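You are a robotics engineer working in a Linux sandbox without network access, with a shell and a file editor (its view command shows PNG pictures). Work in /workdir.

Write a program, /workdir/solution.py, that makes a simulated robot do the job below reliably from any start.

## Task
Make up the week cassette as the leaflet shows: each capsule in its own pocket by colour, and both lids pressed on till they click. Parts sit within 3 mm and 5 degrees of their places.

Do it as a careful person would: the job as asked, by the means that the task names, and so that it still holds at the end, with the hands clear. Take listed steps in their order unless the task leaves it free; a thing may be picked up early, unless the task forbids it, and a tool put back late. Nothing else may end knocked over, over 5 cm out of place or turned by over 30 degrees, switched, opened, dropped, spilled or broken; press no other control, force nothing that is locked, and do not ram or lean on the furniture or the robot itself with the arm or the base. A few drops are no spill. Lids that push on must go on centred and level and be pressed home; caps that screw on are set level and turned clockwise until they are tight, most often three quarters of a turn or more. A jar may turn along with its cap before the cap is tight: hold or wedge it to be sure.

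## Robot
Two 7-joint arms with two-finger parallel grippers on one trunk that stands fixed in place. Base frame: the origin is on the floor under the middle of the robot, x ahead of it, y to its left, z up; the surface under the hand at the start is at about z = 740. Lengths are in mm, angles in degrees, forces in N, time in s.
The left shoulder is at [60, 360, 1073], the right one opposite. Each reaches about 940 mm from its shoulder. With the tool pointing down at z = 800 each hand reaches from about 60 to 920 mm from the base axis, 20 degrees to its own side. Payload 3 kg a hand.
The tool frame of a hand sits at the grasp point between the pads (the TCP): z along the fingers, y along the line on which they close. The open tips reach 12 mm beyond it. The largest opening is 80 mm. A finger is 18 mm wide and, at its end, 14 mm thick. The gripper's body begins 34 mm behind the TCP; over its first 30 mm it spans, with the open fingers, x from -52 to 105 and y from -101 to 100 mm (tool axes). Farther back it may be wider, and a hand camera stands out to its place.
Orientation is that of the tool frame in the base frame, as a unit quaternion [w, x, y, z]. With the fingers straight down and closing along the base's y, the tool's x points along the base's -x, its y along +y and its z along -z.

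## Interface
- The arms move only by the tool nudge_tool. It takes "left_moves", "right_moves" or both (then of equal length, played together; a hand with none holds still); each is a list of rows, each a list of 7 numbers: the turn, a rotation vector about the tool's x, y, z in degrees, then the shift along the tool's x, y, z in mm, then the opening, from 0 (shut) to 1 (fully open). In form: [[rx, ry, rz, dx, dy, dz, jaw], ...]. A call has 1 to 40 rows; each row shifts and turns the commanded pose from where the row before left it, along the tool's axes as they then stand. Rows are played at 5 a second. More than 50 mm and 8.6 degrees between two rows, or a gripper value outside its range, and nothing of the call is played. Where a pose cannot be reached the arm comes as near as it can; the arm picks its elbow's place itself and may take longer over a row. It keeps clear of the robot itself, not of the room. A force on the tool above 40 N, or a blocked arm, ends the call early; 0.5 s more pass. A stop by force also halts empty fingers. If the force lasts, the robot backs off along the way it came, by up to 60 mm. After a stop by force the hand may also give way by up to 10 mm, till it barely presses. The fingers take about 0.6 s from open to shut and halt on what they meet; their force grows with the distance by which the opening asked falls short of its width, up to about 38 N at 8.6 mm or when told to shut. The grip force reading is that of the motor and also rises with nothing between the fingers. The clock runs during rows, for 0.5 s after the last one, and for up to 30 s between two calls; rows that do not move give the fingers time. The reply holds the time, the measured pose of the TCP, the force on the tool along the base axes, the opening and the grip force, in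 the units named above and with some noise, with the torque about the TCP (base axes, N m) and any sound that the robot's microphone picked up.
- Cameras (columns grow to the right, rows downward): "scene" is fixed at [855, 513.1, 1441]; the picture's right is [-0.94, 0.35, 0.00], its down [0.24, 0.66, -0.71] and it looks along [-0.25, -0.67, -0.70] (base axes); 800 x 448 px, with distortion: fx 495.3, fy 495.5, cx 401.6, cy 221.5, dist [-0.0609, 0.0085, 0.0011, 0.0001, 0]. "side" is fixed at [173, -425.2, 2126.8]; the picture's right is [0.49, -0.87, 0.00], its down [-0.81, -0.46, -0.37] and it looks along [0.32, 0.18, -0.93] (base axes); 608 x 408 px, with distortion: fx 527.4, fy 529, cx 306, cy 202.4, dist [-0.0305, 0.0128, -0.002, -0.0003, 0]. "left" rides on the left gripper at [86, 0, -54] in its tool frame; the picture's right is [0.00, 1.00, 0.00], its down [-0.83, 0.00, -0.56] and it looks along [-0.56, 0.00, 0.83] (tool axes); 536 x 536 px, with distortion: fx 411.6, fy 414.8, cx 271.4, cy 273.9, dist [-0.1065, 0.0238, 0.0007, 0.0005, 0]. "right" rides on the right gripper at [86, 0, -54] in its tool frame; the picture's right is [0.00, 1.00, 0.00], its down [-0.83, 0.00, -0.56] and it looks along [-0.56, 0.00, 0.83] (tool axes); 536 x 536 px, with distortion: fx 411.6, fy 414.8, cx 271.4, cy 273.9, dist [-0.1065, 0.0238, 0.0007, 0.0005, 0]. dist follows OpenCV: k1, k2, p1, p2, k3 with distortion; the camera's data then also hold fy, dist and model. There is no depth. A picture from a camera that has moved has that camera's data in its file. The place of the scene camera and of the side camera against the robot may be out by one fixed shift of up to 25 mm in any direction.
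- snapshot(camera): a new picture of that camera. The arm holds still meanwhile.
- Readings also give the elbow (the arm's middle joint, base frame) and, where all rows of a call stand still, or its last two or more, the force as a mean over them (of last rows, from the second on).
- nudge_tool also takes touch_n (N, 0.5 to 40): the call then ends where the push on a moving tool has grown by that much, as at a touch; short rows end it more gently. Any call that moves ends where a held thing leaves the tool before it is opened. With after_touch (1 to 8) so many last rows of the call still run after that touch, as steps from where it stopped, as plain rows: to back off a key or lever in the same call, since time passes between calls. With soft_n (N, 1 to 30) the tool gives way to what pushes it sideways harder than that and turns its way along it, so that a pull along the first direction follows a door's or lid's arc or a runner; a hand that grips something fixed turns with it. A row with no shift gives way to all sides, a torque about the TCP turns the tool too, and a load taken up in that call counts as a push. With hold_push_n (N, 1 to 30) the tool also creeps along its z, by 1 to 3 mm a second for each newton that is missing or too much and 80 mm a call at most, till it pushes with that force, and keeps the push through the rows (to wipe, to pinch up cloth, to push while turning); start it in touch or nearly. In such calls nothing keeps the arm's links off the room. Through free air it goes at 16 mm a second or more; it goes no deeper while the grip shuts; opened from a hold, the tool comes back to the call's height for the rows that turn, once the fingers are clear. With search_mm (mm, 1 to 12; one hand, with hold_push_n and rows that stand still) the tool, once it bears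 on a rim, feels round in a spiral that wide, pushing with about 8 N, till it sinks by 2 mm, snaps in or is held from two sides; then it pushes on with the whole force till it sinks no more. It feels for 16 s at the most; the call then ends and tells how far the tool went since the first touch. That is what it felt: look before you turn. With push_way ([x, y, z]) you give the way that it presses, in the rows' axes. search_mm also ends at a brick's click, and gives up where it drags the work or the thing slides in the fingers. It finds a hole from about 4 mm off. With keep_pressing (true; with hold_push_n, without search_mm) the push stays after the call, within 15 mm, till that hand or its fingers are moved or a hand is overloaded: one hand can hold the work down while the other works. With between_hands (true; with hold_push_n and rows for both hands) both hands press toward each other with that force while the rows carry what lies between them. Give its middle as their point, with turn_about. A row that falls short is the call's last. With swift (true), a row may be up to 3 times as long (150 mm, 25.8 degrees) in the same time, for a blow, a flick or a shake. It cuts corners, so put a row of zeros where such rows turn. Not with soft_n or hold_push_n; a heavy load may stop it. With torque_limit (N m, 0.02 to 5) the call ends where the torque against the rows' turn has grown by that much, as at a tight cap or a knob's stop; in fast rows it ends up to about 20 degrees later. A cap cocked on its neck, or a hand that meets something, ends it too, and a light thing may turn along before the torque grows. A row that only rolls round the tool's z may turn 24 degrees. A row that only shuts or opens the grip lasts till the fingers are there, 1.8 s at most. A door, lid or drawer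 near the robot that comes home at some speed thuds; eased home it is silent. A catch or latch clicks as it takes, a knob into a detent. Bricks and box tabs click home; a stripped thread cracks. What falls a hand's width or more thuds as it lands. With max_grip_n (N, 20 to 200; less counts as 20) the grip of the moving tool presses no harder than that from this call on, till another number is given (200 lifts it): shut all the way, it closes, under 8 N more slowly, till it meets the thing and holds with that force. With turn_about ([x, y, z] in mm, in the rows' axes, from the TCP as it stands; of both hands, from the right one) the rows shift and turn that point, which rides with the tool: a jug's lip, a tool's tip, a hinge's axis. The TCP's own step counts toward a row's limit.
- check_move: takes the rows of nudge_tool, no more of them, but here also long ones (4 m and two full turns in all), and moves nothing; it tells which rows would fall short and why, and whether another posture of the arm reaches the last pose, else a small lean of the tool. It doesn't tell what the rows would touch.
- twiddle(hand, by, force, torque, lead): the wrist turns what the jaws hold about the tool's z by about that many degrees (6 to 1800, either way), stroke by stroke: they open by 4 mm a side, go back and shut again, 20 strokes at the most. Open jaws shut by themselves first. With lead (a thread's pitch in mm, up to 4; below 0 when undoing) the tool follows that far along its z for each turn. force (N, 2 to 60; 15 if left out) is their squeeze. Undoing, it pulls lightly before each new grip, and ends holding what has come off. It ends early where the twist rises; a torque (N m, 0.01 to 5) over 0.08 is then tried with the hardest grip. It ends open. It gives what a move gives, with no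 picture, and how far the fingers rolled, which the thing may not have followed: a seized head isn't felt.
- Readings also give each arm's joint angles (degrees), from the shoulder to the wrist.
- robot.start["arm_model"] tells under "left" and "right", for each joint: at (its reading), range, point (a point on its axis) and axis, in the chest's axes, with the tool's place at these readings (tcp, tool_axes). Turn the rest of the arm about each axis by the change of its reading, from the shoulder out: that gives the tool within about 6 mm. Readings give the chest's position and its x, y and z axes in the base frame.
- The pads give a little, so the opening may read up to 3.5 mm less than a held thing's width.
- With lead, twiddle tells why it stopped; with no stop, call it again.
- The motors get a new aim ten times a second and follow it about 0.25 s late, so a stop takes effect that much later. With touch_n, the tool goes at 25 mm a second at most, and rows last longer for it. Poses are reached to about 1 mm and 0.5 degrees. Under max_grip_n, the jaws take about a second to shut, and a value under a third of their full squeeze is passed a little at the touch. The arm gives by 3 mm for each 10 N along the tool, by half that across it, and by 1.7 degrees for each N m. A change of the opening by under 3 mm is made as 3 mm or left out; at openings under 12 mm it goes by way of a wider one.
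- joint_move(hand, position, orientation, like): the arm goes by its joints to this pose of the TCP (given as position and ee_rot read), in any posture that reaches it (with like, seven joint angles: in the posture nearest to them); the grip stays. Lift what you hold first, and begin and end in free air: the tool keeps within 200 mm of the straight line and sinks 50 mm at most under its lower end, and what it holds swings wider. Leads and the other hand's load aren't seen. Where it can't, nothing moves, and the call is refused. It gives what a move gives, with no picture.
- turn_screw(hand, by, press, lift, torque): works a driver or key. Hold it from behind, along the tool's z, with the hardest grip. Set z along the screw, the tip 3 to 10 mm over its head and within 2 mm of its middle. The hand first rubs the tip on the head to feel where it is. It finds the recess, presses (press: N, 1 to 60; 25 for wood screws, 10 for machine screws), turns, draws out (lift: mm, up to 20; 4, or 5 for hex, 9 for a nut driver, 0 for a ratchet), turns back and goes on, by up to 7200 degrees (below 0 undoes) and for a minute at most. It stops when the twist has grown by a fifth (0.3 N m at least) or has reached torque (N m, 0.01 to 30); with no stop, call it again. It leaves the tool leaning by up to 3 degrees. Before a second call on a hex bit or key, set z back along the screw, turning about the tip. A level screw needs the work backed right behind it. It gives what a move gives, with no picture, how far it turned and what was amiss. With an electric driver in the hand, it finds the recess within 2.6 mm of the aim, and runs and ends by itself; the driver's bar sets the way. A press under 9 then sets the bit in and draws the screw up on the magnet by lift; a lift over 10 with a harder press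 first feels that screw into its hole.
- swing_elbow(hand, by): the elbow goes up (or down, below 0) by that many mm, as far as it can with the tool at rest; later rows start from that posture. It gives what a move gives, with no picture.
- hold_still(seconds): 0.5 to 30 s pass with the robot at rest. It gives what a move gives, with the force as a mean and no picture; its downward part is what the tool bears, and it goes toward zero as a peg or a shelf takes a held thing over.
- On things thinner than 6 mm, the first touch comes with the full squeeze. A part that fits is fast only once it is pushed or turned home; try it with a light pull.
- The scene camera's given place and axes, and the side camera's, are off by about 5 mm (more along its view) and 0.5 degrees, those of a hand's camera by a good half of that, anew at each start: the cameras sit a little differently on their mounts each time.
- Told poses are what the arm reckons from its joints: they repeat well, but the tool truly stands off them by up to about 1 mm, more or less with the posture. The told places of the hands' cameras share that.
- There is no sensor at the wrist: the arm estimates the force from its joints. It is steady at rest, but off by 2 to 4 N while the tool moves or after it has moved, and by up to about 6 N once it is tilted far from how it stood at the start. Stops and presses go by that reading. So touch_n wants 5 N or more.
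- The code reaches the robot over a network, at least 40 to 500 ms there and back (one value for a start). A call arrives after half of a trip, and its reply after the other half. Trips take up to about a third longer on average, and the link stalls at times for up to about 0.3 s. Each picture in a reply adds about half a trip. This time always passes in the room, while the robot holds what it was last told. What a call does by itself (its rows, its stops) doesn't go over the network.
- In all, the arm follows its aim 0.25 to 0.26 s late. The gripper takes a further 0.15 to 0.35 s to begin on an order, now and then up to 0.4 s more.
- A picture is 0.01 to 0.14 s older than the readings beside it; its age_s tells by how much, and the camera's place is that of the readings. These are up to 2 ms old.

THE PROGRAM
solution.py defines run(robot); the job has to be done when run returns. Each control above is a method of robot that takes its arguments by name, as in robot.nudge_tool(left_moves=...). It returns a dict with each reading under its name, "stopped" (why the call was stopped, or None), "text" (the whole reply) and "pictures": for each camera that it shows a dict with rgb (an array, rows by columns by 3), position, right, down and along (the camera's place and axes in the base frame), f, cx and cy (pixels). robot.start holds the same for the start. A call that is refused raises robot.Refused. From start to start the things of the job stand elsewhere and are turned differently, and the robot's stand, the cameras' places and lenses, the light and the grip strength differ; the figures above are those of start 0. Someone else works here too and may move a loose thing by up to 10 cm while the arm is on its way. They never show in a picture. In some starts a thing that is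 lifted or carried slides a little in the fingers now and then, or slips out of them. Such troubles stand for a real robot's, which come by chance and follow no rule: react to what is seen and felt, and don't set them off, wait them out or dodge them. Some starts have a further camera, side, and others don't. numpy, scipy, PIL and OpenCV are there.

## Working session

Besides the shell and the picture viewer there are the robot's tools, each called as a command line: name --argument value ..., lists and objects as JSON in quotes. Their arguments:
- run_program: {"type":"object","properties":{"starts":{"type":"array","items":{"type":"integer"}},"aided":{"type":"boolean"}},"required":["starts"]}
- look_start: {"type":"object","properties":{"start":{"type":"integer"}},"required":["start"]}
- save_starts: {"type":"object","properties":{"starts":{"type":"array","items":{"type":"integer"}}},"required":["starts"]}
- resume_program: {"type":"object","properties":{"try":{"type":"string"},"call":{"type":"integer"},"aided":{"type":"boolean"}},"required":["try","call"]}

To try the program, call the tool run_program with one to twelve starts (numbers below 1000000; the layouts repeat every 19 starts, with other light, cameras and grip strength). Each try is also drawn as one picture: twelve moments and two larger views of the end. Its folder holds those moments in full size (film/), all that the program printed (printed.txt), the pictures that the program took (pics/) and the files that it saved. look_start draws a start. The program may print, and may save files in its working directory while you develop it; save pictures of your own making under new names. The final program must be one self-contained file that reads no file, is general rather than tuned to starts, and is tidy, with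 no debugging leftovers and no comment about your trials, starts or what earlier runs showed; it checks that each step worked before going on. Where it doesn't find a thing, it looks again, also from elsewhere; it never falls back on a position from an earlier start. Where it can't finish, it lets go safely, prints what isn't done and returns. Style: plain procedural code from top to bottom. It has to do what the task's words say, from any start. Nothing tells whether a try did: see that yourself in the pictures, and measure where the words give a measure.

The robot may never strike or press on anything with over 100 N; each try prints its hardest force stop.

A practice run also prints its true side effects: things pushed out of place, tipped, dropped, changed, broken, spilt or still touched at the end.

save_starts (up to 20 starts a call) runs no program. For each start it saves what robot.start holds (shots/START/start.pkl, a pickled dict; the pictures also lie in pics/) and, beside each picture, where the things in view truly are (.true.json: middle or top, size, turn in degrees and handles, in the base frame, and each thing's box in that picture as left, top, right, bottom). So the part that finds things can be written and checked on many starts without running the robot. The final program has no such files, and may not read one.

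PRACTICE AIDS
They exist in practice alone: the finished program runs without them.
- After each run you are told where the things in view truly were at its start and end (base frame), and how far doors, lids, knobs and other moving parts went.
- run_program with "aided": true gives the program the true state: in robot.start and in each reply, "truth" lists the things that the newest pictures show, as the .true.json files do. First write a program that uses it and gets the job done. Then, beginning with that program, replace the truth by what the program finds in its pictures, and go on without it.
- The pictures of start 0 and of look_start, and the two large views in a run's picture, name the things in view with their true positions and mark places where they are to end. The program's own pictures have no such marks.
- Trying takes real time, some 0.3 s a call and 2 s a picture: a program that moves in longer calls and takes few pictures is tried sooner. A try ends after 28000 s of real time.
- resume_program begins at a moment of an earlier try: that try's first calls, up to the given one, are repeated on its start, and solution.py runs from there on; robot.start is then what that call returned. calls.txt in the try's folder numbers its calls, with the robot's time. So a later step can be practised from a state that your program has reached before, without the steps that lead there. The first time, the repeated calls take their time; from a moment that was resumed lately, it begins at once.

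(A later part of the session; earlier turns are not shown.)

```bash
cd /workdir && ls && wc -l src/*.py
```

```text
pics
runs
shots
solution.py
src
start0
tmp
   39 src/a_head.py
   63 src/b_geom.py
  146 src/c_view.py
  112 src/d_models.py
  348 src/e_search.py
  185 src/f_arms.py
  186 src/g_survey.py
  324 src/h_parts.py
  366 src/i_caps.py
   52 src/j_run.py
   47 src/z_debug.py
 1868 total
```

```bash
cd /workdir && cat src/h_parts.py
```

```text
# ---------------------------------------------------------------- strips and lids

def view_part(work, hand, part, fit, yaw):
    """Two close views of a loose strip or lid along the given yaw.  Returns its pose, or None, and the first view."""
    stands = [pose(part[:3, 3], yaw) @ pose((-45, aside, 100)) for aside in (40, -40)]
    travel(work, hand, min(stands, key=lambda stand: strain(work, hand, stand) + gap(stand, hand_pose(work, hand))[0] / 100))
    views = [look(work, hand)]
    merit, part = max((fit(views, raised(level(part), height)) for height in (0, -9, 9)), key=merit_of)
    LOG('part', PS(part), round(merit, 2), TRUE(work, 'strip', part))  #DBG
    if merit > 0.55:
        travel(work, hand, pose(part[:3, 3], yaw) @ pose((-12, 0, 45)))
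        views.append(look(work, hand))
        merit, part = fit(views, level(part))
        LOG('part', PS(part), round(merit, 2), TRUE(work, 'strip', part))  #DBG
    return part if merit > 0.7 else None, views[0]


def easiest(work, hand, frame, grip=pose(15 * UP)):
    """Of a thing's pose and the same turned by half a turn, the one at which that grip suits the arm better."""
    return min((frame, frame @ pose(yaw=180)), key=lambda option: strain(work, hand, option @ grip))


def holds(work, hand, width):
    return work["opening"][hand] == 0 and abs(grip_width(work, hand) - width) < 3


def grasp_part(work, hand, part, grip, width, opening):
    """Close the fingers at the grip pose on a strip or lid of that width.  Returns its pose in the hand, or None."""
    grasp = part @ grip
    above = grasp @ pose(22 * UP)
    set_fingers(work, hand, opening)
    if not move(work, hand, above) or not settle(work, hand, above, 0.6):
        return None
    lower(work, hand, (inverse(grasp) @ hand_pose(work, hand))[2, 3], 5, way=-grasp[:3, 2])
    error = inverse(grasp) @ hand_pose(work, hand)
    LOG('grasp', PS(error))  #DBG
    if error[2, 3] < 4:
        set_fingers(work, hand, 0)
    if not holds(work, hand, width):
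        LOG('width', grip_width(work, hand))  #DBG
        set_fingers(work, hand, opening)
        return None
    return inverse(grip @ pose(error[:3, 3] * (1, 0, 1), 0, (0, lean_of(error)[1])))


def fit_held(view, outline, held):
    """The pose in the hand of the strip or lid that it holds: as before, unless it has clearly slid."""
    views = stark([from_hand(view)])
    _, before, _ = fit_outline(views, outline, held, (0.05,) * 6, (1, 0.8))
    starts = [pose((x, 0, z), 0, (0, tip)) @ held for tip in (0, 4, -4, 8, -8, 14, -14) for x, z in ((0, 0), (0, -4), (4, -2), (-4, -2))]
    frame, share, _ = best_fit(views, outline, starts, (2, 0.5, 2, 1, 3, 1), (4, 2, 1, 0.8), 0 if before > 0.75 else 1)
    LOG('held', PS(held), round(before, 2), PS(frame), round(share, 2))  #DBG
    return frame if share > max(0.6, before + np.clip(0.6 * (1 - before), 0.07, 0.15)) else held


def put_down(work, hand, place, held, opening):
    """Set the strip or lid down at that pose, if the hand still holds it.  Tells whether it got there."""
    grasp = place @ inverse(held)
    if grip_width(work, hand) > 3:
        rise(work, hand, TABLE + 70)
        move(work, hand, raised(grasp, max(TABLE + 70 - grasp[2, 3], 10)))
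    arrived = grip_width(work, hand) > 3
    if arrived:
        lower(work, hand, hand_pose(work, hand)[2, 3] - grasp[2, 3] + 5, 15)
    set_fingers(work, hand, opening)
    rise(work, hand, TABLE + 70)
    return arrived


def way_in(work, hand, goal):
    """A way to a pose over a bay by an end of the cassette, since a part that slips over its side turns over."""
    here = hand_pose(work, hand)
    (x, y, z), (_, side, _) = carry(inverse(work["cassette"]), [goal[:3, 3], here[:3, 3]])
    if gap(here, goal)[0] < 70:
        return []
    options = []
    for end in (x + 125, x - 125):
        corners = carry(work["cassette"], [(end, np.clip(side, -95, 95), z), (end, y, z)])
        way = [shifted(goal, corner - goal[:3, 3]) for corner in corners]
        crowding = max(0, 120 - carry(inverse(work["sheet"]), corners)[:, 2].min())
        options.append((gap(here, way[0])[0] + 30 * crowding + sum(min(40 * strain(work, hand, frame), 500) for frame in way), way))
    return min(options, key=lambda option: option[0])[1]


def carry_over(work, hand, target, held, height, width, outline, body):
    """Carry a held strip or lid low over the table till it hangs at that height over its place.

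    target is that place in the frame of the cassette, and body the corners of what the held thing hides.
    Returns its pose in the hand and the last view, or None if the thing or the cassette got lost.
    """
    for attempt in range(3):
        views = []
        goal = raised(work["cassette"] @ target, height) @ inverse(held)
        rise(work, hand, goal[2, 3])
        here = hand_pose(work, hand)
        way = [pose(here[:3, 3], yaw_of(here), lean_of(goal))] + way_in(work, hand, goal)
        for back in (55, 10):
            if not move(work, hand, *way, goal @ pose((-back, 0, 0))) or not holds(work, hand, width):
                return None
            view, way = look(work, hand), []
            held = fit_held(view, outline, held)
            views.append(hiding(view, carry(view["hand"] @ held, body)))
        if track_cassette(work, views):
            return held, views[-1]
        if not find_cassette_again(work, hand, carry(held, body)):
            break
    return None


def strip_sits(work, hand, name):
    """Look whether a strip lies down in its bay."""
    seat = work["cassette"] @ seat_of(name)
    travel(work, hand, easiest(work, hand, seat @ pose((0, 0, 76), 90)))
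    views = [look(work, hand)]
    work["seated"].add(name)
    if track_cassette(work, views):
        seat = work["cassette"] @ seat_of(name)
        strip, share, _ = fit_outline(views, strip_outline, seat, (3, 3, 4, 0.05, 3, 2), (4, 2, 1.2, 1))
        distance, angle = gap(seat, strip)
        LOG('sits', PS(inverse(seat) @ strip), round(share, 2))  #DBG
        if share > 0.6 and distance < 2.5 and angle < 1.5 and strip_colour(views, strip) == name:
            return True
    work["seated"].remove(name)
    return False


def lower_strip(work, hand, name, held):
    """Carry the held strip to its bay and lower it in.  Tells whether it went down to the bay's floor."""
    body = grid((-90, 82), (-20.5, 20.5), (0.5, -STRIP_HEIGHT))
    for attempt in range(3):
        arrival = carry_over(work, hand, seat_of(name), held, 23, 2 * STRIP[1], strip_outline, body)
        if arrival is None:
            break
        held, _ = arrival
        seat = work["cassette"] @ seat_of(name) @ inverse(held)
        if (move(work, hand, raised(seat, 23), raised(seat, 12)) and settle(work, hand, raised(seat, 12), 0.45)
                and holds(work, hand, 2 * STRIP[1])):
            for x, y in ((1.8, 0), (-3.6, 0), (1.8, 1.3), (0, -2.6), (0, 1.3)):
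                if touch_down(work, hand, seat) < 2.5:
                    return True
                creep(work, hand, seat[:3, :3] @ (x, y, 0), 2.0)
    return False


def plan_strip_grip(work, hand, name, strip):
    """Where on a strip the hand has room for its fingers and gets to the bay with ease, in the strip's frame."""
    options = []
    for yaw in (0, 180):
        for x in (0, 15, -15, 30, -30, 45, -45):
            grip = pose((x, 0, 4.5), yaw)
            soles = carry(strip @ grip, finger_soles(2 * STRIP[1] + 4, 43))
            lift = np.clip(np.max(ground_height(work, soles, None, 0.7) + 1 - soles[:, 2]), 0, 5)
            cost = strain(work, hand, strip @ grip) + strain(work, hand, work["cassette"] @ seat_of(name) @ grip)
            options.append((min(cost, 100) + abs(x) / 10 + 4 * lift, raised(grip, lift)))
    return min(options, key=lambda option: option[0])[1]


def tip_upright(work, hand, strip):
    """Push a strip that lies on its side over onto its base."""
    x, y, _ = -strip[:3, 2]
    side = pose(strip[:3, 3] + STRIP[1] * UP, np.degrees(np.arctan2(y, x)))
    set_fingers(work, hand, 0)
    travel(work, hand, side @ pose((-16, 0, 40)))
    if not lower(work, hand, 47 - FINGER_TIP, 5):
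        creep(work, hand, 34 * side[:3, 0], 2.0, touch_n=12)
    rise(work, hand, TABLE + 90)


def move_strip(work, hand, name, strip):
    """Take a strip from about this pose to its bay.  Tells whether it lies there."""
    if strip[2, 2] < 0.6:
        tip_upright(work, hand, strip)
        return False
    work["opening"][hand] = 60
    strip = easiest(work, hand, strip)
    strip, view = view_part(work, hand, strip, fit_strip, yaw_of(strip))
    tab = None if strip is None or strip_colour([view], strip) != name else has_tab(view, strip)
    if tab is None:
        return False
    strip = strip if tab else strip @ pose(yaw=180)
    grip = plan_strip_grip(work, hand, name, strip)
    if abs(wrap(yaw_of(strip @ grip) - yaw_of(view["hand"]))) > 90:
        strip, _ = view_part(work, hand, strip, fit_strip, yaw_of(strip @ grip))
    held = None if strip is None else grasp_part(work, hand, strip, grip, 2 * STRIP[1], 43)
    if held is None:
        return False
    if not lower_strip(work, hand, name, held):
        put_down(work, hand, strip, held, 43)
        return False
    set_fingers(work, hand, 43)
    return strip_sits(work, hand, name)


def seat_strip(work, name):
    """Go on till a strip lies in its bay; after each mishap the whole table is looked over anew."""
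    for attempt in range(8):
        strip = work["strips"].pop(name, None)
        if strip is not None:
            hand = min(SIDES, key=lambda hand: min(100, strain(work, hand, easiest(work, hand, strip))) + SIDES[hand] * 5)
            if move_strip(work, hand, name, strip):
                return True
        LOG('MISHAP')  #DBG
        take_stock(work, attempt)
    return False


def has_clicked(work):
    return "snap" in work["heard"] or "click" in work["heard"]


def ease_on(work, hand, seat):
    """Set the held lid lightly on its strip.  Tells whether it is down at both ends.

    An end that rests on the rim lifts the lid by only two millimetres, and pressing it then would jolt the
    capsules askew.  So the lid is tried at steps along the strip; once it is on, it takes the strip with it.
    """
    for y in (0, 1.5, -1.5):
        heights = []
        for x in (1.9, 0.5, -0.9, 0):
            above = seat @ pose((x, y, 8))
            if hand_pose(work, hand)[2, 3] < above[2, 3] - 1:
                creep(work, hand, (above[2, 3] - hand_pose(work, hand)[2, 3]) * UP)
            if not (move(work, hand, above) and settle(work, hand, above, 0.45) and holds(work, hand, 2 * HANDLE[1])):
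                return False
            heights.append(touch_down(work, hand, seat))
            if has_clicked(work):
                return True
        if heights[-1] < min(3, min(heights) + 0.8):
            return True
    return False


def press_home(work, hand):
    """Press the lid little by little till it clicks, and ease off again."""
    top, depth = hand_pose(work, hand)[2, 3], 0
    while not has_clicked(work) and depth < 30:
        if creep(work, hand, -1.9 * UP):
            return
        depth += 1.9
    LOG('pressed', round(depth, 1), round(top - hand_pose(work, hand)[2, 3], 1), work["reading"][hand + "_force"], JOLT(work))  #DBG
    creep(work, hand, (depth - top + hand_pose(work, hand)[2, 3]) * UP)
    LOG('eased', round(top - hand_pose(work, hand)[2, 3], 1), work["reading"][hand + "_force"], JOLT(work))  #DBG


def press_lid(work, hand, name, held):
    """Carry the held lid to its strip, set it on and press it home.  Tells whether it clicked."""
    handle = grid((-18, 18), (-7, 7), (0, HANDLE_HEIGHT))
    target = inverse(work["cassette"]) @ easiest(work, hand, work["cassette"] @ raised(seat_of(name), LID_SEAT))
    if rise(work, hand, TABLE + 65):
        held = fit_held(look(work, hand), lid_outline, held)
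    arrival = carry_over(work, hand, target, held, 24, 2 * HANDLE[1], lid_outline, handle)
    if arrival is None:
        return False
    held, view = arrival
    strip, share, _ = fit_outline([view], strip_outline, work["cassette"] @ seat_of(name),
                                  (0.7, 0.7, 0.3, 0.1, 0.1, 0.5), (1.2, 1, 0.8))
    LOG('strip under lid', PS(inverse(work["cassette"] @ seat_of(name)) @ strip), round(share, 2), JOLT(work))  #DBG
    seat = level(strip) @ inverse(seat_of(name)) @ target @ inverse(held)
    work["heard"] = ""
    if move(work, hand, raised(seat, 24), raised(seat, 12)) and ease_on(work, hand, seat):
        press_home(work, hand)
    if not has_clicked(work):
        creep(work, hand, 8 * UP)
    return has_clicked(work)


def is_off_cassette(work, lid):
    return box_distance(work["cassette"], CASSETTE, carry(lid, grid(np.linspace(-LID[0], LID[0], 5), 0, 0))).min() > LID[1]


def plan_lid_grip(work, hand, lid):
    """The cost of taking a lid, its pose that suits, the grip in its frame and the width between the fingers.

    The handle is taken by its sides, so far back that the camera sees the lid's end; by its ends if there is no room.
    """
    back = np.clip(work["mount"][hand][0, 3] + LID[0] + 4, 0, 6)
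    options = []
    for cost, grip, width in ((0, pose((-back, 0, 0)), 2 * HANDLE[1]), (50, pose(yaw=90), 2 * HANDLE[0])):
        grip = raised(grip, FINGER_TIP + 2.5)
        frame = easiest(work, hand, lid, grip)
        cost += min(100, strain(work, hand, level(frame) @ grip)) + SIDES[hand] * 5 - lid[2, 3] / 2 + lid[0, 3] / 100
        options.append((cost, frame, grip, width))
    return min(options, key=lambda option: option[0])


def move_lid(work, name):
    """Take the handiest loose lid to a strip, or to a place where it can be taken better.  False after a mishap."""
    hand, index = min(((hand, index) for hand in SIDES for index in range(len(work["lids"]))),
                      key=lambda option: plan_lid_grip(work, option[0], work["lids"][option[1]])[0])
    _, guess, grip, width = plan_lid_grip(work, hand, work["lids"].pop(index))
    work["opening"][hand] = 44
    lid, _ = view_part(work, hand, guess, fit_lid, yaw_of(guess @ grip))
    held = None if lid is None else grasp_part(work, hand, lid, grip, width, width + 12)
    if held is None:
        work["doubts"].append(guess)
        return False
    if width == 2 * HANDLE[1] and is_off_cassette(work, lid) and press_lid(work, hand, name, held):
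        work["closed"].add(name)
        set_fingers(work, hand, width + 12)
        LOG('opened', JOLT(work))  #DBG
        return rise(work, hand, TABLE + 90)
    place = easiest(work, hand, raised(free_place(work, hand, (96, 44)), LID_HEIGHT), inverse(held))
    LOG('SET ASIDE', PS(place))  #DBG
    if not put_down(work, hand, place, held, width + 12):
        return False
    work["lids"].append(place)
    return True


def close_strip(work, name):
    """Go on till a lid has clicked on a strip; after each mishap the table and the open pockets are looked over anew."""
    open_rows = [row for row in ROWS if row not in work["closed"]]
    for attempt in range(10):
        if attempt and sum(is_off_cassette(work, lid) for lid in work["lids"]) == len(open_rows):
            for row in open_rows:
                for index in range(len(POCKETS)):
                    straighten(work, row, index)
        if not (work["lids"] and move_lid(work, name)):
            LOG('MISHAP')  #DBG
            take_stock(work, attempt)
        if name in work["closed"]:
            return True
    return False
```

```bash
cd /workdir && cat src/a_head.py src/f_arms.py src/j_run.py src/z_debug.py; cat tmp/lidres.sh; cat tmp/build.py
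```

```text
"""Make up the week cassette as the leaflet shows: strips, morning capsules, evening capsules, lids.

Lengths are in mm, angles in degrees, and a pose is a 4 x 4 matrix.  The frame of the cassette, the mat, a strip
or a lid lies in the middle of its top, with z up and x along it, away from the tab.  The frame of a capsule lies
in its middle, with x along it.  The frame of a hand lies at the grasp point, with z up the fingers, y along the
line on which they close and the camera on the side of -x.
"""
import cv2
import numpy as np
from scipy.spatial.transform import Rotation

TABLE = 740.0
WORK_AREA = (300, 950, -760, 480)
UP = np.array([0.0, 0.0, 1.0])

CASSETTE, STRIP, POCKET, LID, HANDLE = (96, 62), (80, 19), (8.4, 15.9), (83, 21.7), (16, 6)  # half sizes
MAT, SHEET = (140, 135), (210, 148.5)
CASSETTE_HEIGHT, STRIP_HEIGHT, LID_HEIGHT, HANDLE_HEIGHT = 14.0, 18.0, 7.5, 11.9
RIM_HEIGHT, RIM_WIDTH, MAT_FLOOR = 8.0, 4.0, 4.0
CAPSULE_RADIUS, CAPSULE_CORE = 4.7, 7.9
STRIP_SEAT, LID_SEAT, CAPSULE_SEAT = 10.0, 2.0, -6.0  # height of each over the top of what takes it
FLOORS = (4, 0, 8, 14, 24)  # heights on which a loose strip or lid may rest: tray, table, rim, cassette, strips
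ROWS = {"morning": 30.0, "evening": -30.0}
POCKETS = 22.0 * np.arange(-3, 4)
DRAWING_SCALE, DRAWING_PLACE = 0.718, 126.0  # the picture from above, right of the sheet's middle

HUES = {"red": 6, "evening": 132, "green": 242, "morning": 280}  # as angles in the plane of log(R / G) and log(B / G)
CONTRAST_AXES = np.array([(0.25, 1, -0.5), (0.25, 0, 1), (0.25, -1, -0.5)])  # shade counts less than hue

TOOL_AXES = np.diag([-1.0, 1.0, -1.0, 1.0])
SIDES = {"left": 1, "right": -1}
FINGER_TIP, FINGER_WIDTH, FINGER_THICKNESS = 12.4, 18.0, 14.0
HAND_CORNERS = np.array([(-105, 0, 34), (-105, 35, 34), (-32, 101, 34), (32, 101, 34), (52, 30, 34), (52, 0, 34),
                         (9, 30, -12), (-9, 30, -12)])
HAND_HULL = np.vstack([np.linspace(HAND_CORNERS[:-1], HAND_CORNERS[1:], 6).reshape(-1, 3) * (1, side, 1) for side in (1, -1)])
GRIP_FORCE = 20
RESTING_JOINTS = (10, -5, 0, 130, 0, 55, 0)  # of the left arm
TURN_COSTS = (0, 0.7, 2.5, 16, 18, 16, 12)  # of taking a capsule with the hand turned from it by 0, 15, ... 90 degrees


# ---------------------------------------------------------------- arms

def hand_pose(work, hand):
    w, x, y, z = work["reading"][hand + "_ee_rot"]
    frame = pose(work["reading"][hand + "_position"])
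    frame[:3, :3] = Rotation.from_quat([x, y, z, w]).as_matrix()
    return frame @ TOOL_AXES


def grip_width(work, hand):
    return work["reading"][hand + "_width"]


def outward(work, hand, frame):
    """The level direction from an arm's shoulder to a place."""
    return unit((frame[:3, 3] - work["shoulder"][hand]) * (1, 1, 0))


def easy_yaw(work, hand, frame):
    """The hand's yaw at which its wrist stands in the middle of its range."""
    x, y, _ = outward(work, hand, frame)
    return np.degrees(np.arctan2(y, x)) - 45 * SIDES[hand]


def sheet_gap(work, frame):
    """How far a hand at this pose keeps from the leaflet."""
    if work["sheet"] is None:
        return np.inf
    hull = carry(inverse(work["sheet"]) @ frame, HAND_HULL)
    return np.min(np.maximum(hull[:, 2], np.abs(hull[:, 0]) - SHEET[0] - 4))


def strain(work, hand, frame):
    """How awkward a pose is for an arm: 0 when easy, infinite when out of reach or too near the leaflet."""
    wrist = frame[:3, 3] + 207 * frame[:3, 2] - 88 * outward(work, hand, frame)
    stretch = np.linalg.norm(wrist - work["shoulder"][hand])
    twist = abs(wrap(yaw_of(frame) - easy_yaw(work, hand, frame)))
    room = sheet_gap(work, frame)
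    if stretch > 712 or room < 5:
        return np.inf
    return (max(0, stretch - 685) / 8 + twist / 200 + max(0, twist - 140) ** 2 / 30 + max(0, 25 - room) / 6
            + np.linalg.norm(lean_of(frame)) / 4)


def leanings(work, hand, frame):
    """Ways to tip the fingers outward, which adds reach and takes the hand back from the leaflet."""
    return [angle * np.cross(outward(work, hand, frame), UP)[:2] for angle in (0, 6, 12, 20)]


def play(work, hand, rows, **options):
    """Play rows of turn and shift, with the fingers as they were last told.  Returns why it stopped, or None."""
    rows = [[*map(float, row), work["opening"][hand] / 80] for row in rows]
    if SLIP(work, hand, rows): return work["reading"]["stopped"] or "slip"  #DBG
    for first in range(0, len(rows), 40):
        work["reading"] = work["robot"].nudge_tool(**{hand + "_moves": rows[first:first + 40]}, **options)
        work["heard"] += work["reading"].get("heard") or ""
        if work["reading"].get("heard"): LOG('heard', work["reading"]["heard"])  #DBG
        if work["reading"]["stopped"]:
            LOG('stopped', hand, work["reading"]["stopped"].replace("the force on the tool changed by as much as was asked; the commanded pose now lies on the row's line, as far along as the tool got", "touch")[8:], PS(hand_pose(work, hand)))  #DBG
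            break
    return work["reading"]["stopped"]


def row_between(first, second):
    step = inverse(first @ TOOL_AXES) @ second @ TOOL_AXES
    return [*Rotation.from_matrix(step[:3, :3]).as_rotvec(degrees=True), *step[:3, 3]]


def move(work, hand, *goals, step=35.0):
    """Go through the poses in straight lines, turning the way that the wrist allows and keeping off the leaflet."""
    here = last = hand_pose(work, hand)
    expected = easy_yaw(work, hand, here) + SIDES[hand] * (work["reading"][hand + "_joint angles"][6] + 45)
    yaw = expected + wrap(yaw_of(here) - expected)
    rows = []
    for goal in goals:
        turn, tip = wrap(yaw_of(goal) - yaw), lean_of(goal) - lean_of(here)
        if abs(turn) > 15:
            turn = easy_yaw(work, hand, goal) + wrap(yaw_of(goal) - easy_yaw(work, hand, goal)) - yaw
        shift = goal[:3, 3] - here[:3, 3]
        count = int(max(np.linalg.norm(shift) / step, (abs(turn) + np.linalg.norm(tip)) / 8)) + 1
        for part in np.arange(1, count + 1) / count:
            frame = pose(here[:3, 3] + part * shift, yaw + part * turn, lean_of(here) + part * tip)
            if sheet_gap(work, frame) < 2:
                frame = shifted(frame, (2 - sheet_gap(work, frame)) * work["sheet"][:3, 2])
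            pieces = int(gap(last, frame)[0] / 48) + 1
            rows += [np.divide(row_between(last, frame), pieces)] * pieces
            last = frame
        rows.append([0] * 6)
        here, yaw = goal, yaw + turn
    stopped = play(work, hand, rows)
    if gap(hand_pose(work, hand), goals[-1])[0] > 4: LOG('off goal', hand, PS(goals[-1]), PS(hand_pose(work, hand)), work["reading"][hand + "_joint angles"])  #DBG
    return not stopped


def settle(work, hand, goal, within):
    """Correct the hand's pose till it is within so many mm of the goal.  Tells whether it came near."""
    for _ in range(4):
        distance, angle = gap(hand_pose(work, hand), goal)
        if distance < within and angle < 0.6 * within:
            return True
        if not move(work, hand, goal):
            return False
    distance, angle = gap(hand_pose(work, hand), goal)
    LOG('settle', round(distance, 2), round(angle, 2))  #DBG
    return distance < within + 1.5 and angle < within + 0.5


def raised(frame, height):
    return shifted(frame, height * UP)


def rise(work, hand, z):
    """Go straight up to that height, if the hand is lower."""
    here = hand_pose(work, hand)
    return here[2, 3] > z - 2 or move(work, hand, raised(here, z - here[2, 3]), step=15.0)


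def is_contorted(work, hand):
    return abs(work["reading"][hand + "_joint angles"][2]) > 45


def travel(work, hand, goal):
    """Take an empty hand to a pose by way of a height at which it passes over everything."""
    if work["busy"] not in (hand, None):
        park(work, work["busy"])
    if is_contorted(work, hand):
        park(work, hand)
    work["busy"] = hand
    rise(work, hand, TABLE + 70)
    if goal[2, 3] < TABLE + 70:
        return move(work, hand, raised(goal, TABLE + 70 - goal[2, 3]), goal)
    return move(work, hand, goal)


def park(work, hand):
    """Take an arm out of the way, and there back to its usual posture if it has drifted from that."""
    place = (540, 520 * SIDES[hand], TABLE + 210)
    rise(work, hand, TABLE + 130)
    move(work, hand, pose(place))
    work["busy"] = None
    if is_contorted(work, hand):
        LOG('CONTORTED', work["reading"][hand + "_joint angles"])  #DBG
        like = [angle * SIDES[hand] ** (joint + 1) for joint, angle in enumerate(RESTING_JOINTS)]
        work["reading"] = work["robot"].joint_move(hand=hand, position=list(place), orientation=[0, 0, 1, 0], like=like)
        LOG('now', work["reading"][hand + "_joint angles"], work["reading"]["stopped"])  #DBG


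def lower(work, hand, depth, careful, force=8, way=-UP):
    """Go down by depth, the last part of it slowly, and stop at a touch.  Tells whether there was one."""
    down = (hand_pose(work, hand) @ TOOL_AXES)[:3, :3].T @ way
    rows = []
    for length, step in ((depth - careful, 4.0), (min(depth, careful), 1.3)):
        count = int(np.ceil(max(length, 0) / step))
        rows += [[0, 0, 0, *(down * length / max(count, 1))]] * count
    return bool(rows) and bool(play(work, hand, rows, touch_n=force))


def creep(work, hand, shift, step=0.5, **options):
    """Shift the hand slowly along the base axes from where it was last told to be.  Returns why it stopped, or None."""
    count = int(np.linalg.norm(shift) / step) + 1
    row = [0, 0, 0, *((hand_pose(work, hand) @ TOOL_AXES)[:3, :3].T @ shift / count)]
    return play(work, hand, [row] * count, **options)


def touch_down(work, hand, seat):
    """Lower a held part toward where the hand is at the seat pose.  Returns how far above that it stops."""
    lower(work, hand, hand_pose(work, hand)[2, 3] - seat[2, 3] + 3, 15, 7)
    LOG('lowered', PS(inverse(seat) @ hand_pose(work, hand)), work["reading"][hand + "_force"], JOLT(work))  #DBG
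    return hand_pose(work, hand)[2, 3] - seat[2, 3]


def set_fingers(work, hand, opening):
    work["opening"][hand] = opening
    play(work, hand, [[0] * 6] * 3, max_grip_n=GRIP_FORCE)
    return grip_width(work, hand)


def look(work, hand, picture=None):
    """A view from a hand's camera, of a new picture unless one is given."""
    picture = picture or work["robot"].snapshot(camera=hand)["pictures"][hand]
    view = make_view(picture, camera_pose(picture) @ inverse(work["told"][hand]), work["mount"][hand], work["gain"][hand])
    KEEP(work, hand, picture, view)  #DBG
    return dict(hiding_fingers(view, grip_width(work, hand)), whole=view["free"])


# ---------------------------------------------------------------- the job

def make_up(work):
    """Do the leaflet's steps in their order.  Returns what is left undone."""
    for round_number in range(3):
        if take_stock(work, round_number):
            break
    if work["plan"] is None or work["cassette"] is None or work["mat"] is None:
        return ["anything: the leaflet, the cassette or the mat was not found"]
    for name in ROWS:
        LOG('=== strip', name, work["reading"]["time_s"])  #DBG
        if not seat_strip(work, name):
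            return [f"the {name} strip and all steps after it"]
    pockets = [(name, index) for name in ROWS for index in range(len(POCKETS))]
    for _ in range(2):
        for name, index in pockets:
            LOG('=== pocket', name, index, work["reading"]["time_s"])  #DBG
            fill_pocket(work, name, index)
        check_pockets(work)
        if len(work["filled"]) == len(pockets):
            break
    undone = [f"{name} pocket {index + 1}" for name, index in pockets
              if work["filled"].get((name, index)) != work["plan"][name][index]]
    if undone:
        return undone + ["the lids"]
    LOG('=== lids', work["reading"]["time_s"])  #DBG
    undone = [f"the {name} lid" for name in ROWS if not close_strip(work, name)]
    FINAL(work)  #DBG
    return undone


def run(robot):
    start = robot.start
    chest = np.array(start["chest position"])
    work = {"robot": robot, "reading": start, "busy": None, "opening": dict.fromkeys(SIDES, 80.0),
            "shoulder": {hand: chest + start["arm_model"][hand]["point"][0] for hand in SIDES},
            "told": {}, "mount": {}, "gain": {}, "sheet": None, "plan": None, "cassette": None, "mat": None,
            "strips": {}, "lids": [], "capsules": [], "misses": [], "doubts": [], "heard": "",
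            "seated": set(), "filled": {}, "closed": set()}
    HOOK(work)  #DBG
    try:
        park(work, "right")
        undone = make_up(work)
    except robot.Refused as refusal:
        undone = [f"the rest, after a refused move ({refusal})"]
    for hand in SIDES:
        if work["opening"][hand] == 0 and grip_width(work, hand) > 3:
            lower(work, hand, hand_pose(work, hand)[2, 3] - TABLE - FINGER_TIP, 30)
            let_go(work, hand)
        park(work, hand)
    print("Not done: " + ", ".join(undone) if undone else "The cassette is made up and both lids have clicked.")
import pickle  #DBG
np.set_printoptions(suppress=True, precision=2, linewidth=170)  #DBG
DBS = {'n': 0, 'truth': []}  #DBG
def LOG(*a, end='\n'): print(*a, end=end, file=open('log.txt', 'a'))  #DBG
def PS(T): return 'None' if T is None else '(%.1f %.1f %.1f y%.1f l%.1f,%.1f)' % (*T[:3, 3], yaw_of(T), *lean_of(T))  #DBG
def HOOK(work):  #DBG
    robot = work['robot']; snap = robot.snapshot  #DBG
    def snapshot(**k):  #DBG
        r = snap(**k); DBS['truth'] = r.get('truth') or []; return r  #DBG
    import types; work['robot'] = types.SimpleNamespace(snapshot=snapshot, nudge_tool=robot.nudge_tool, Refused=robot.Refused, start=robot.start, joint_move=robot.joint_move)  #DBG
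def TRUE(work, name, T):  #DBG
    c = [t for t in DBS['truth'] if name in t['name']]  #DBG
    if not c: return ''  #DBG
    t = min(c, key=lambda t: np.linalg.norm(np.array(t['centre'][:2]) - T[:2, 3]))  #DBG
    return 'T[%d %d %d y%d t%d]' % (*t['centre'], t['yaw'], t['tilt'])  #DBG
def KEEP(work, hand, picture, view):  #DBG
    DBS['n'] += 1; LOG('   #%d' % DBS['n'], end=' '); DBS['j'] = work['reading'][hand + '_joint angles']  #DBG
    state = {k: work[k] for k in ('cassette', 'mat', 'strips', 'lids', 'seated', 'sheet', 'mount', 'told', 'filled', 'capsules', 'closed', 'opening', 'misses', 'doubts', 'plan', 'gain')}  #DBG
    with open('views.pkl', 'ab') as f: pickle.dump(dict(n=DBS['n'], joints=DBS['j'], hand=hand, H=view['hand'], width=grip_width(work, hand), truth=DBS['truth'], state=state, pic={k: v for k, v in picture.items() if k != 'rgb'}, png=cv2.imencode('.png', np.asarray(picture['rgb']))[1]), f)  #DBG
def REL(work, pocket):  #DBG
    c = [t for t in DBS['truth'] if 'capsule' in t['name'] and np.linalg.norm(np.array(t['centre'][:2]) - pocket[:2, 3]) < 11]; k = [t for t in DBS['truth'] if 'cassette' in t['name']]  #DBG
    if not c or not k: return 'R[]'  #DBG
    p = carry(inverse(pocket), c[0]['centre']); return 'R[%.1f %.1f z%d yaw %d]' % (p[0], p[1], c[0]['centre'][2], wrap(c[0]['yaw'] - k[0]['yaw'] - 90, 180))  #DBG
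def FINAL(work):  #DBG
    for name in ROWS:  #DBG
        seat = work["cassette"] @ seat_of(name); work["opening"]["right"] = 80  #DBG
        travel(work, "right", easiest(work, "right", seat @ pose((0, 0, 76), 90))); v = look(work, "right")  #DBG
        f, share, _ = fit_outline([v], lid_outline, raised(seat, LID_SEAT), (2, 2, 3, 1, 3, 2), (3, 2, 1)); LOG('final lid', name, PS(inverse(seat) @ f), round(share, 2))  #DBG
SLIPS = dict(strip=0, lid=0, capsule=0)  #DBG
def SLIP(work, hand, rows):  #DBG
    w = grip_width(work, hand); kind = 'strip' if 35 < w < 40 else 'lid' if 10.5 < w < 13 else 'capsule' if 7 < w < 10 else None  #DBG
    length = sum(np.linalg.norm(r[3:6]) for r in rows)  #DBG
    rng = DBS.setdefault('rng', np.random.default_rng(int(abs(work['robot'].start['left_position'][0]) * 10)))  #DBG
    if work['opening'][hand] or not kind or length < 35 or rng.random() >= SLIPS[kind] or DBS.get(kind, 0) >= SLIPS.get('most', 2): return False  #DBG
    DBS[kind] = DBS.get(kind, 0) + 1; k = min(int(rng.integers(max(1, len(rows) - 3), len(rows) + 2) if rng.random() < .5 else rng.integers(1, len(rows) + 1)), 36)  #DBG
    rows = (rows + [[0] * 7] * 4)[:k + 3]; rows = [r[:6] + [(w + 6) / 80 if i >= k - 2 else 0] for i, r in enumerate(rows)]  #DBG
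    work['robot'].nudge_tool(**{hand + '_moves': rows}); work['reading'] = work['robot'].nudge_tool(**{hand + '_moves': [[0] * 7] * 3})  #DBG
    LOG('FAKE SLIP', kind, PS(hand_pose(work, hand)), grip_width(work, hand)); return True  #DBG
def JOLT(work):  #DBG
    T = work['reading'].get('truth') or []; c = [t for t in T if 'cassette' in t['name']]  #DBG
    if not c: return ''  #DBG
    F = pose(c[0]['centre'], c[0]['yaw']); out = {}  #DBG
    for t in T:  #DBG
        p = carry(inverse(F), t['centre'])  #DBG
        if 'capsule' in t['name'] and abs(p[1]) < 40: out[('M' if p[1] > 0 else 'E') + str(int(round(p[0] / 22)) + 3)] = int(wrap(t['yaw'] - c[0]['yaw'] - 90, 180))  #DBG
    old = DBS.get('caps', {}); DBS['caps'] = out  #DBG
    return ' '.join('JOLT %s:%d>%d' % (k, old[k], v) for k, v in out.items() if k in old and abs(v - old[k]) > 1)  #DBG
n=$(python3 -c "
import re,sys
s=open('/workdir/runs/$1/log.txt').read(); print(re.findall(r'#(\d+) ',s[:s.index('=== lids')])[-1])")
python3 /workdir/tmp/dev.py $1 $n /workdir/tmp/drv_lid.py
import sys,glob
debug='debug' in sys.argv
out=[a for a in sys.argv[1:] if a.endswith('.py')]
txt=''.join(open(f).read() for f in sorted(glob.glob('/workdir/src/*.py')))
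if not debug: txt=''.join(l for l in txt.splitlines(True) if not l.rstrip().endswith('#DBG'))
for a in sys.argv[1:]:
    if a.startswith('slips='): txt+='SLIPS.update(dict(%s))\n'%a[6:]
while '\n\n\n\n' in txt: txt=txt.replace('\n\n\n\n','\n\n\n')
open(out[0] if out else '/workdir/solution.py','w').write(txt.rstrip()+'\n')
```

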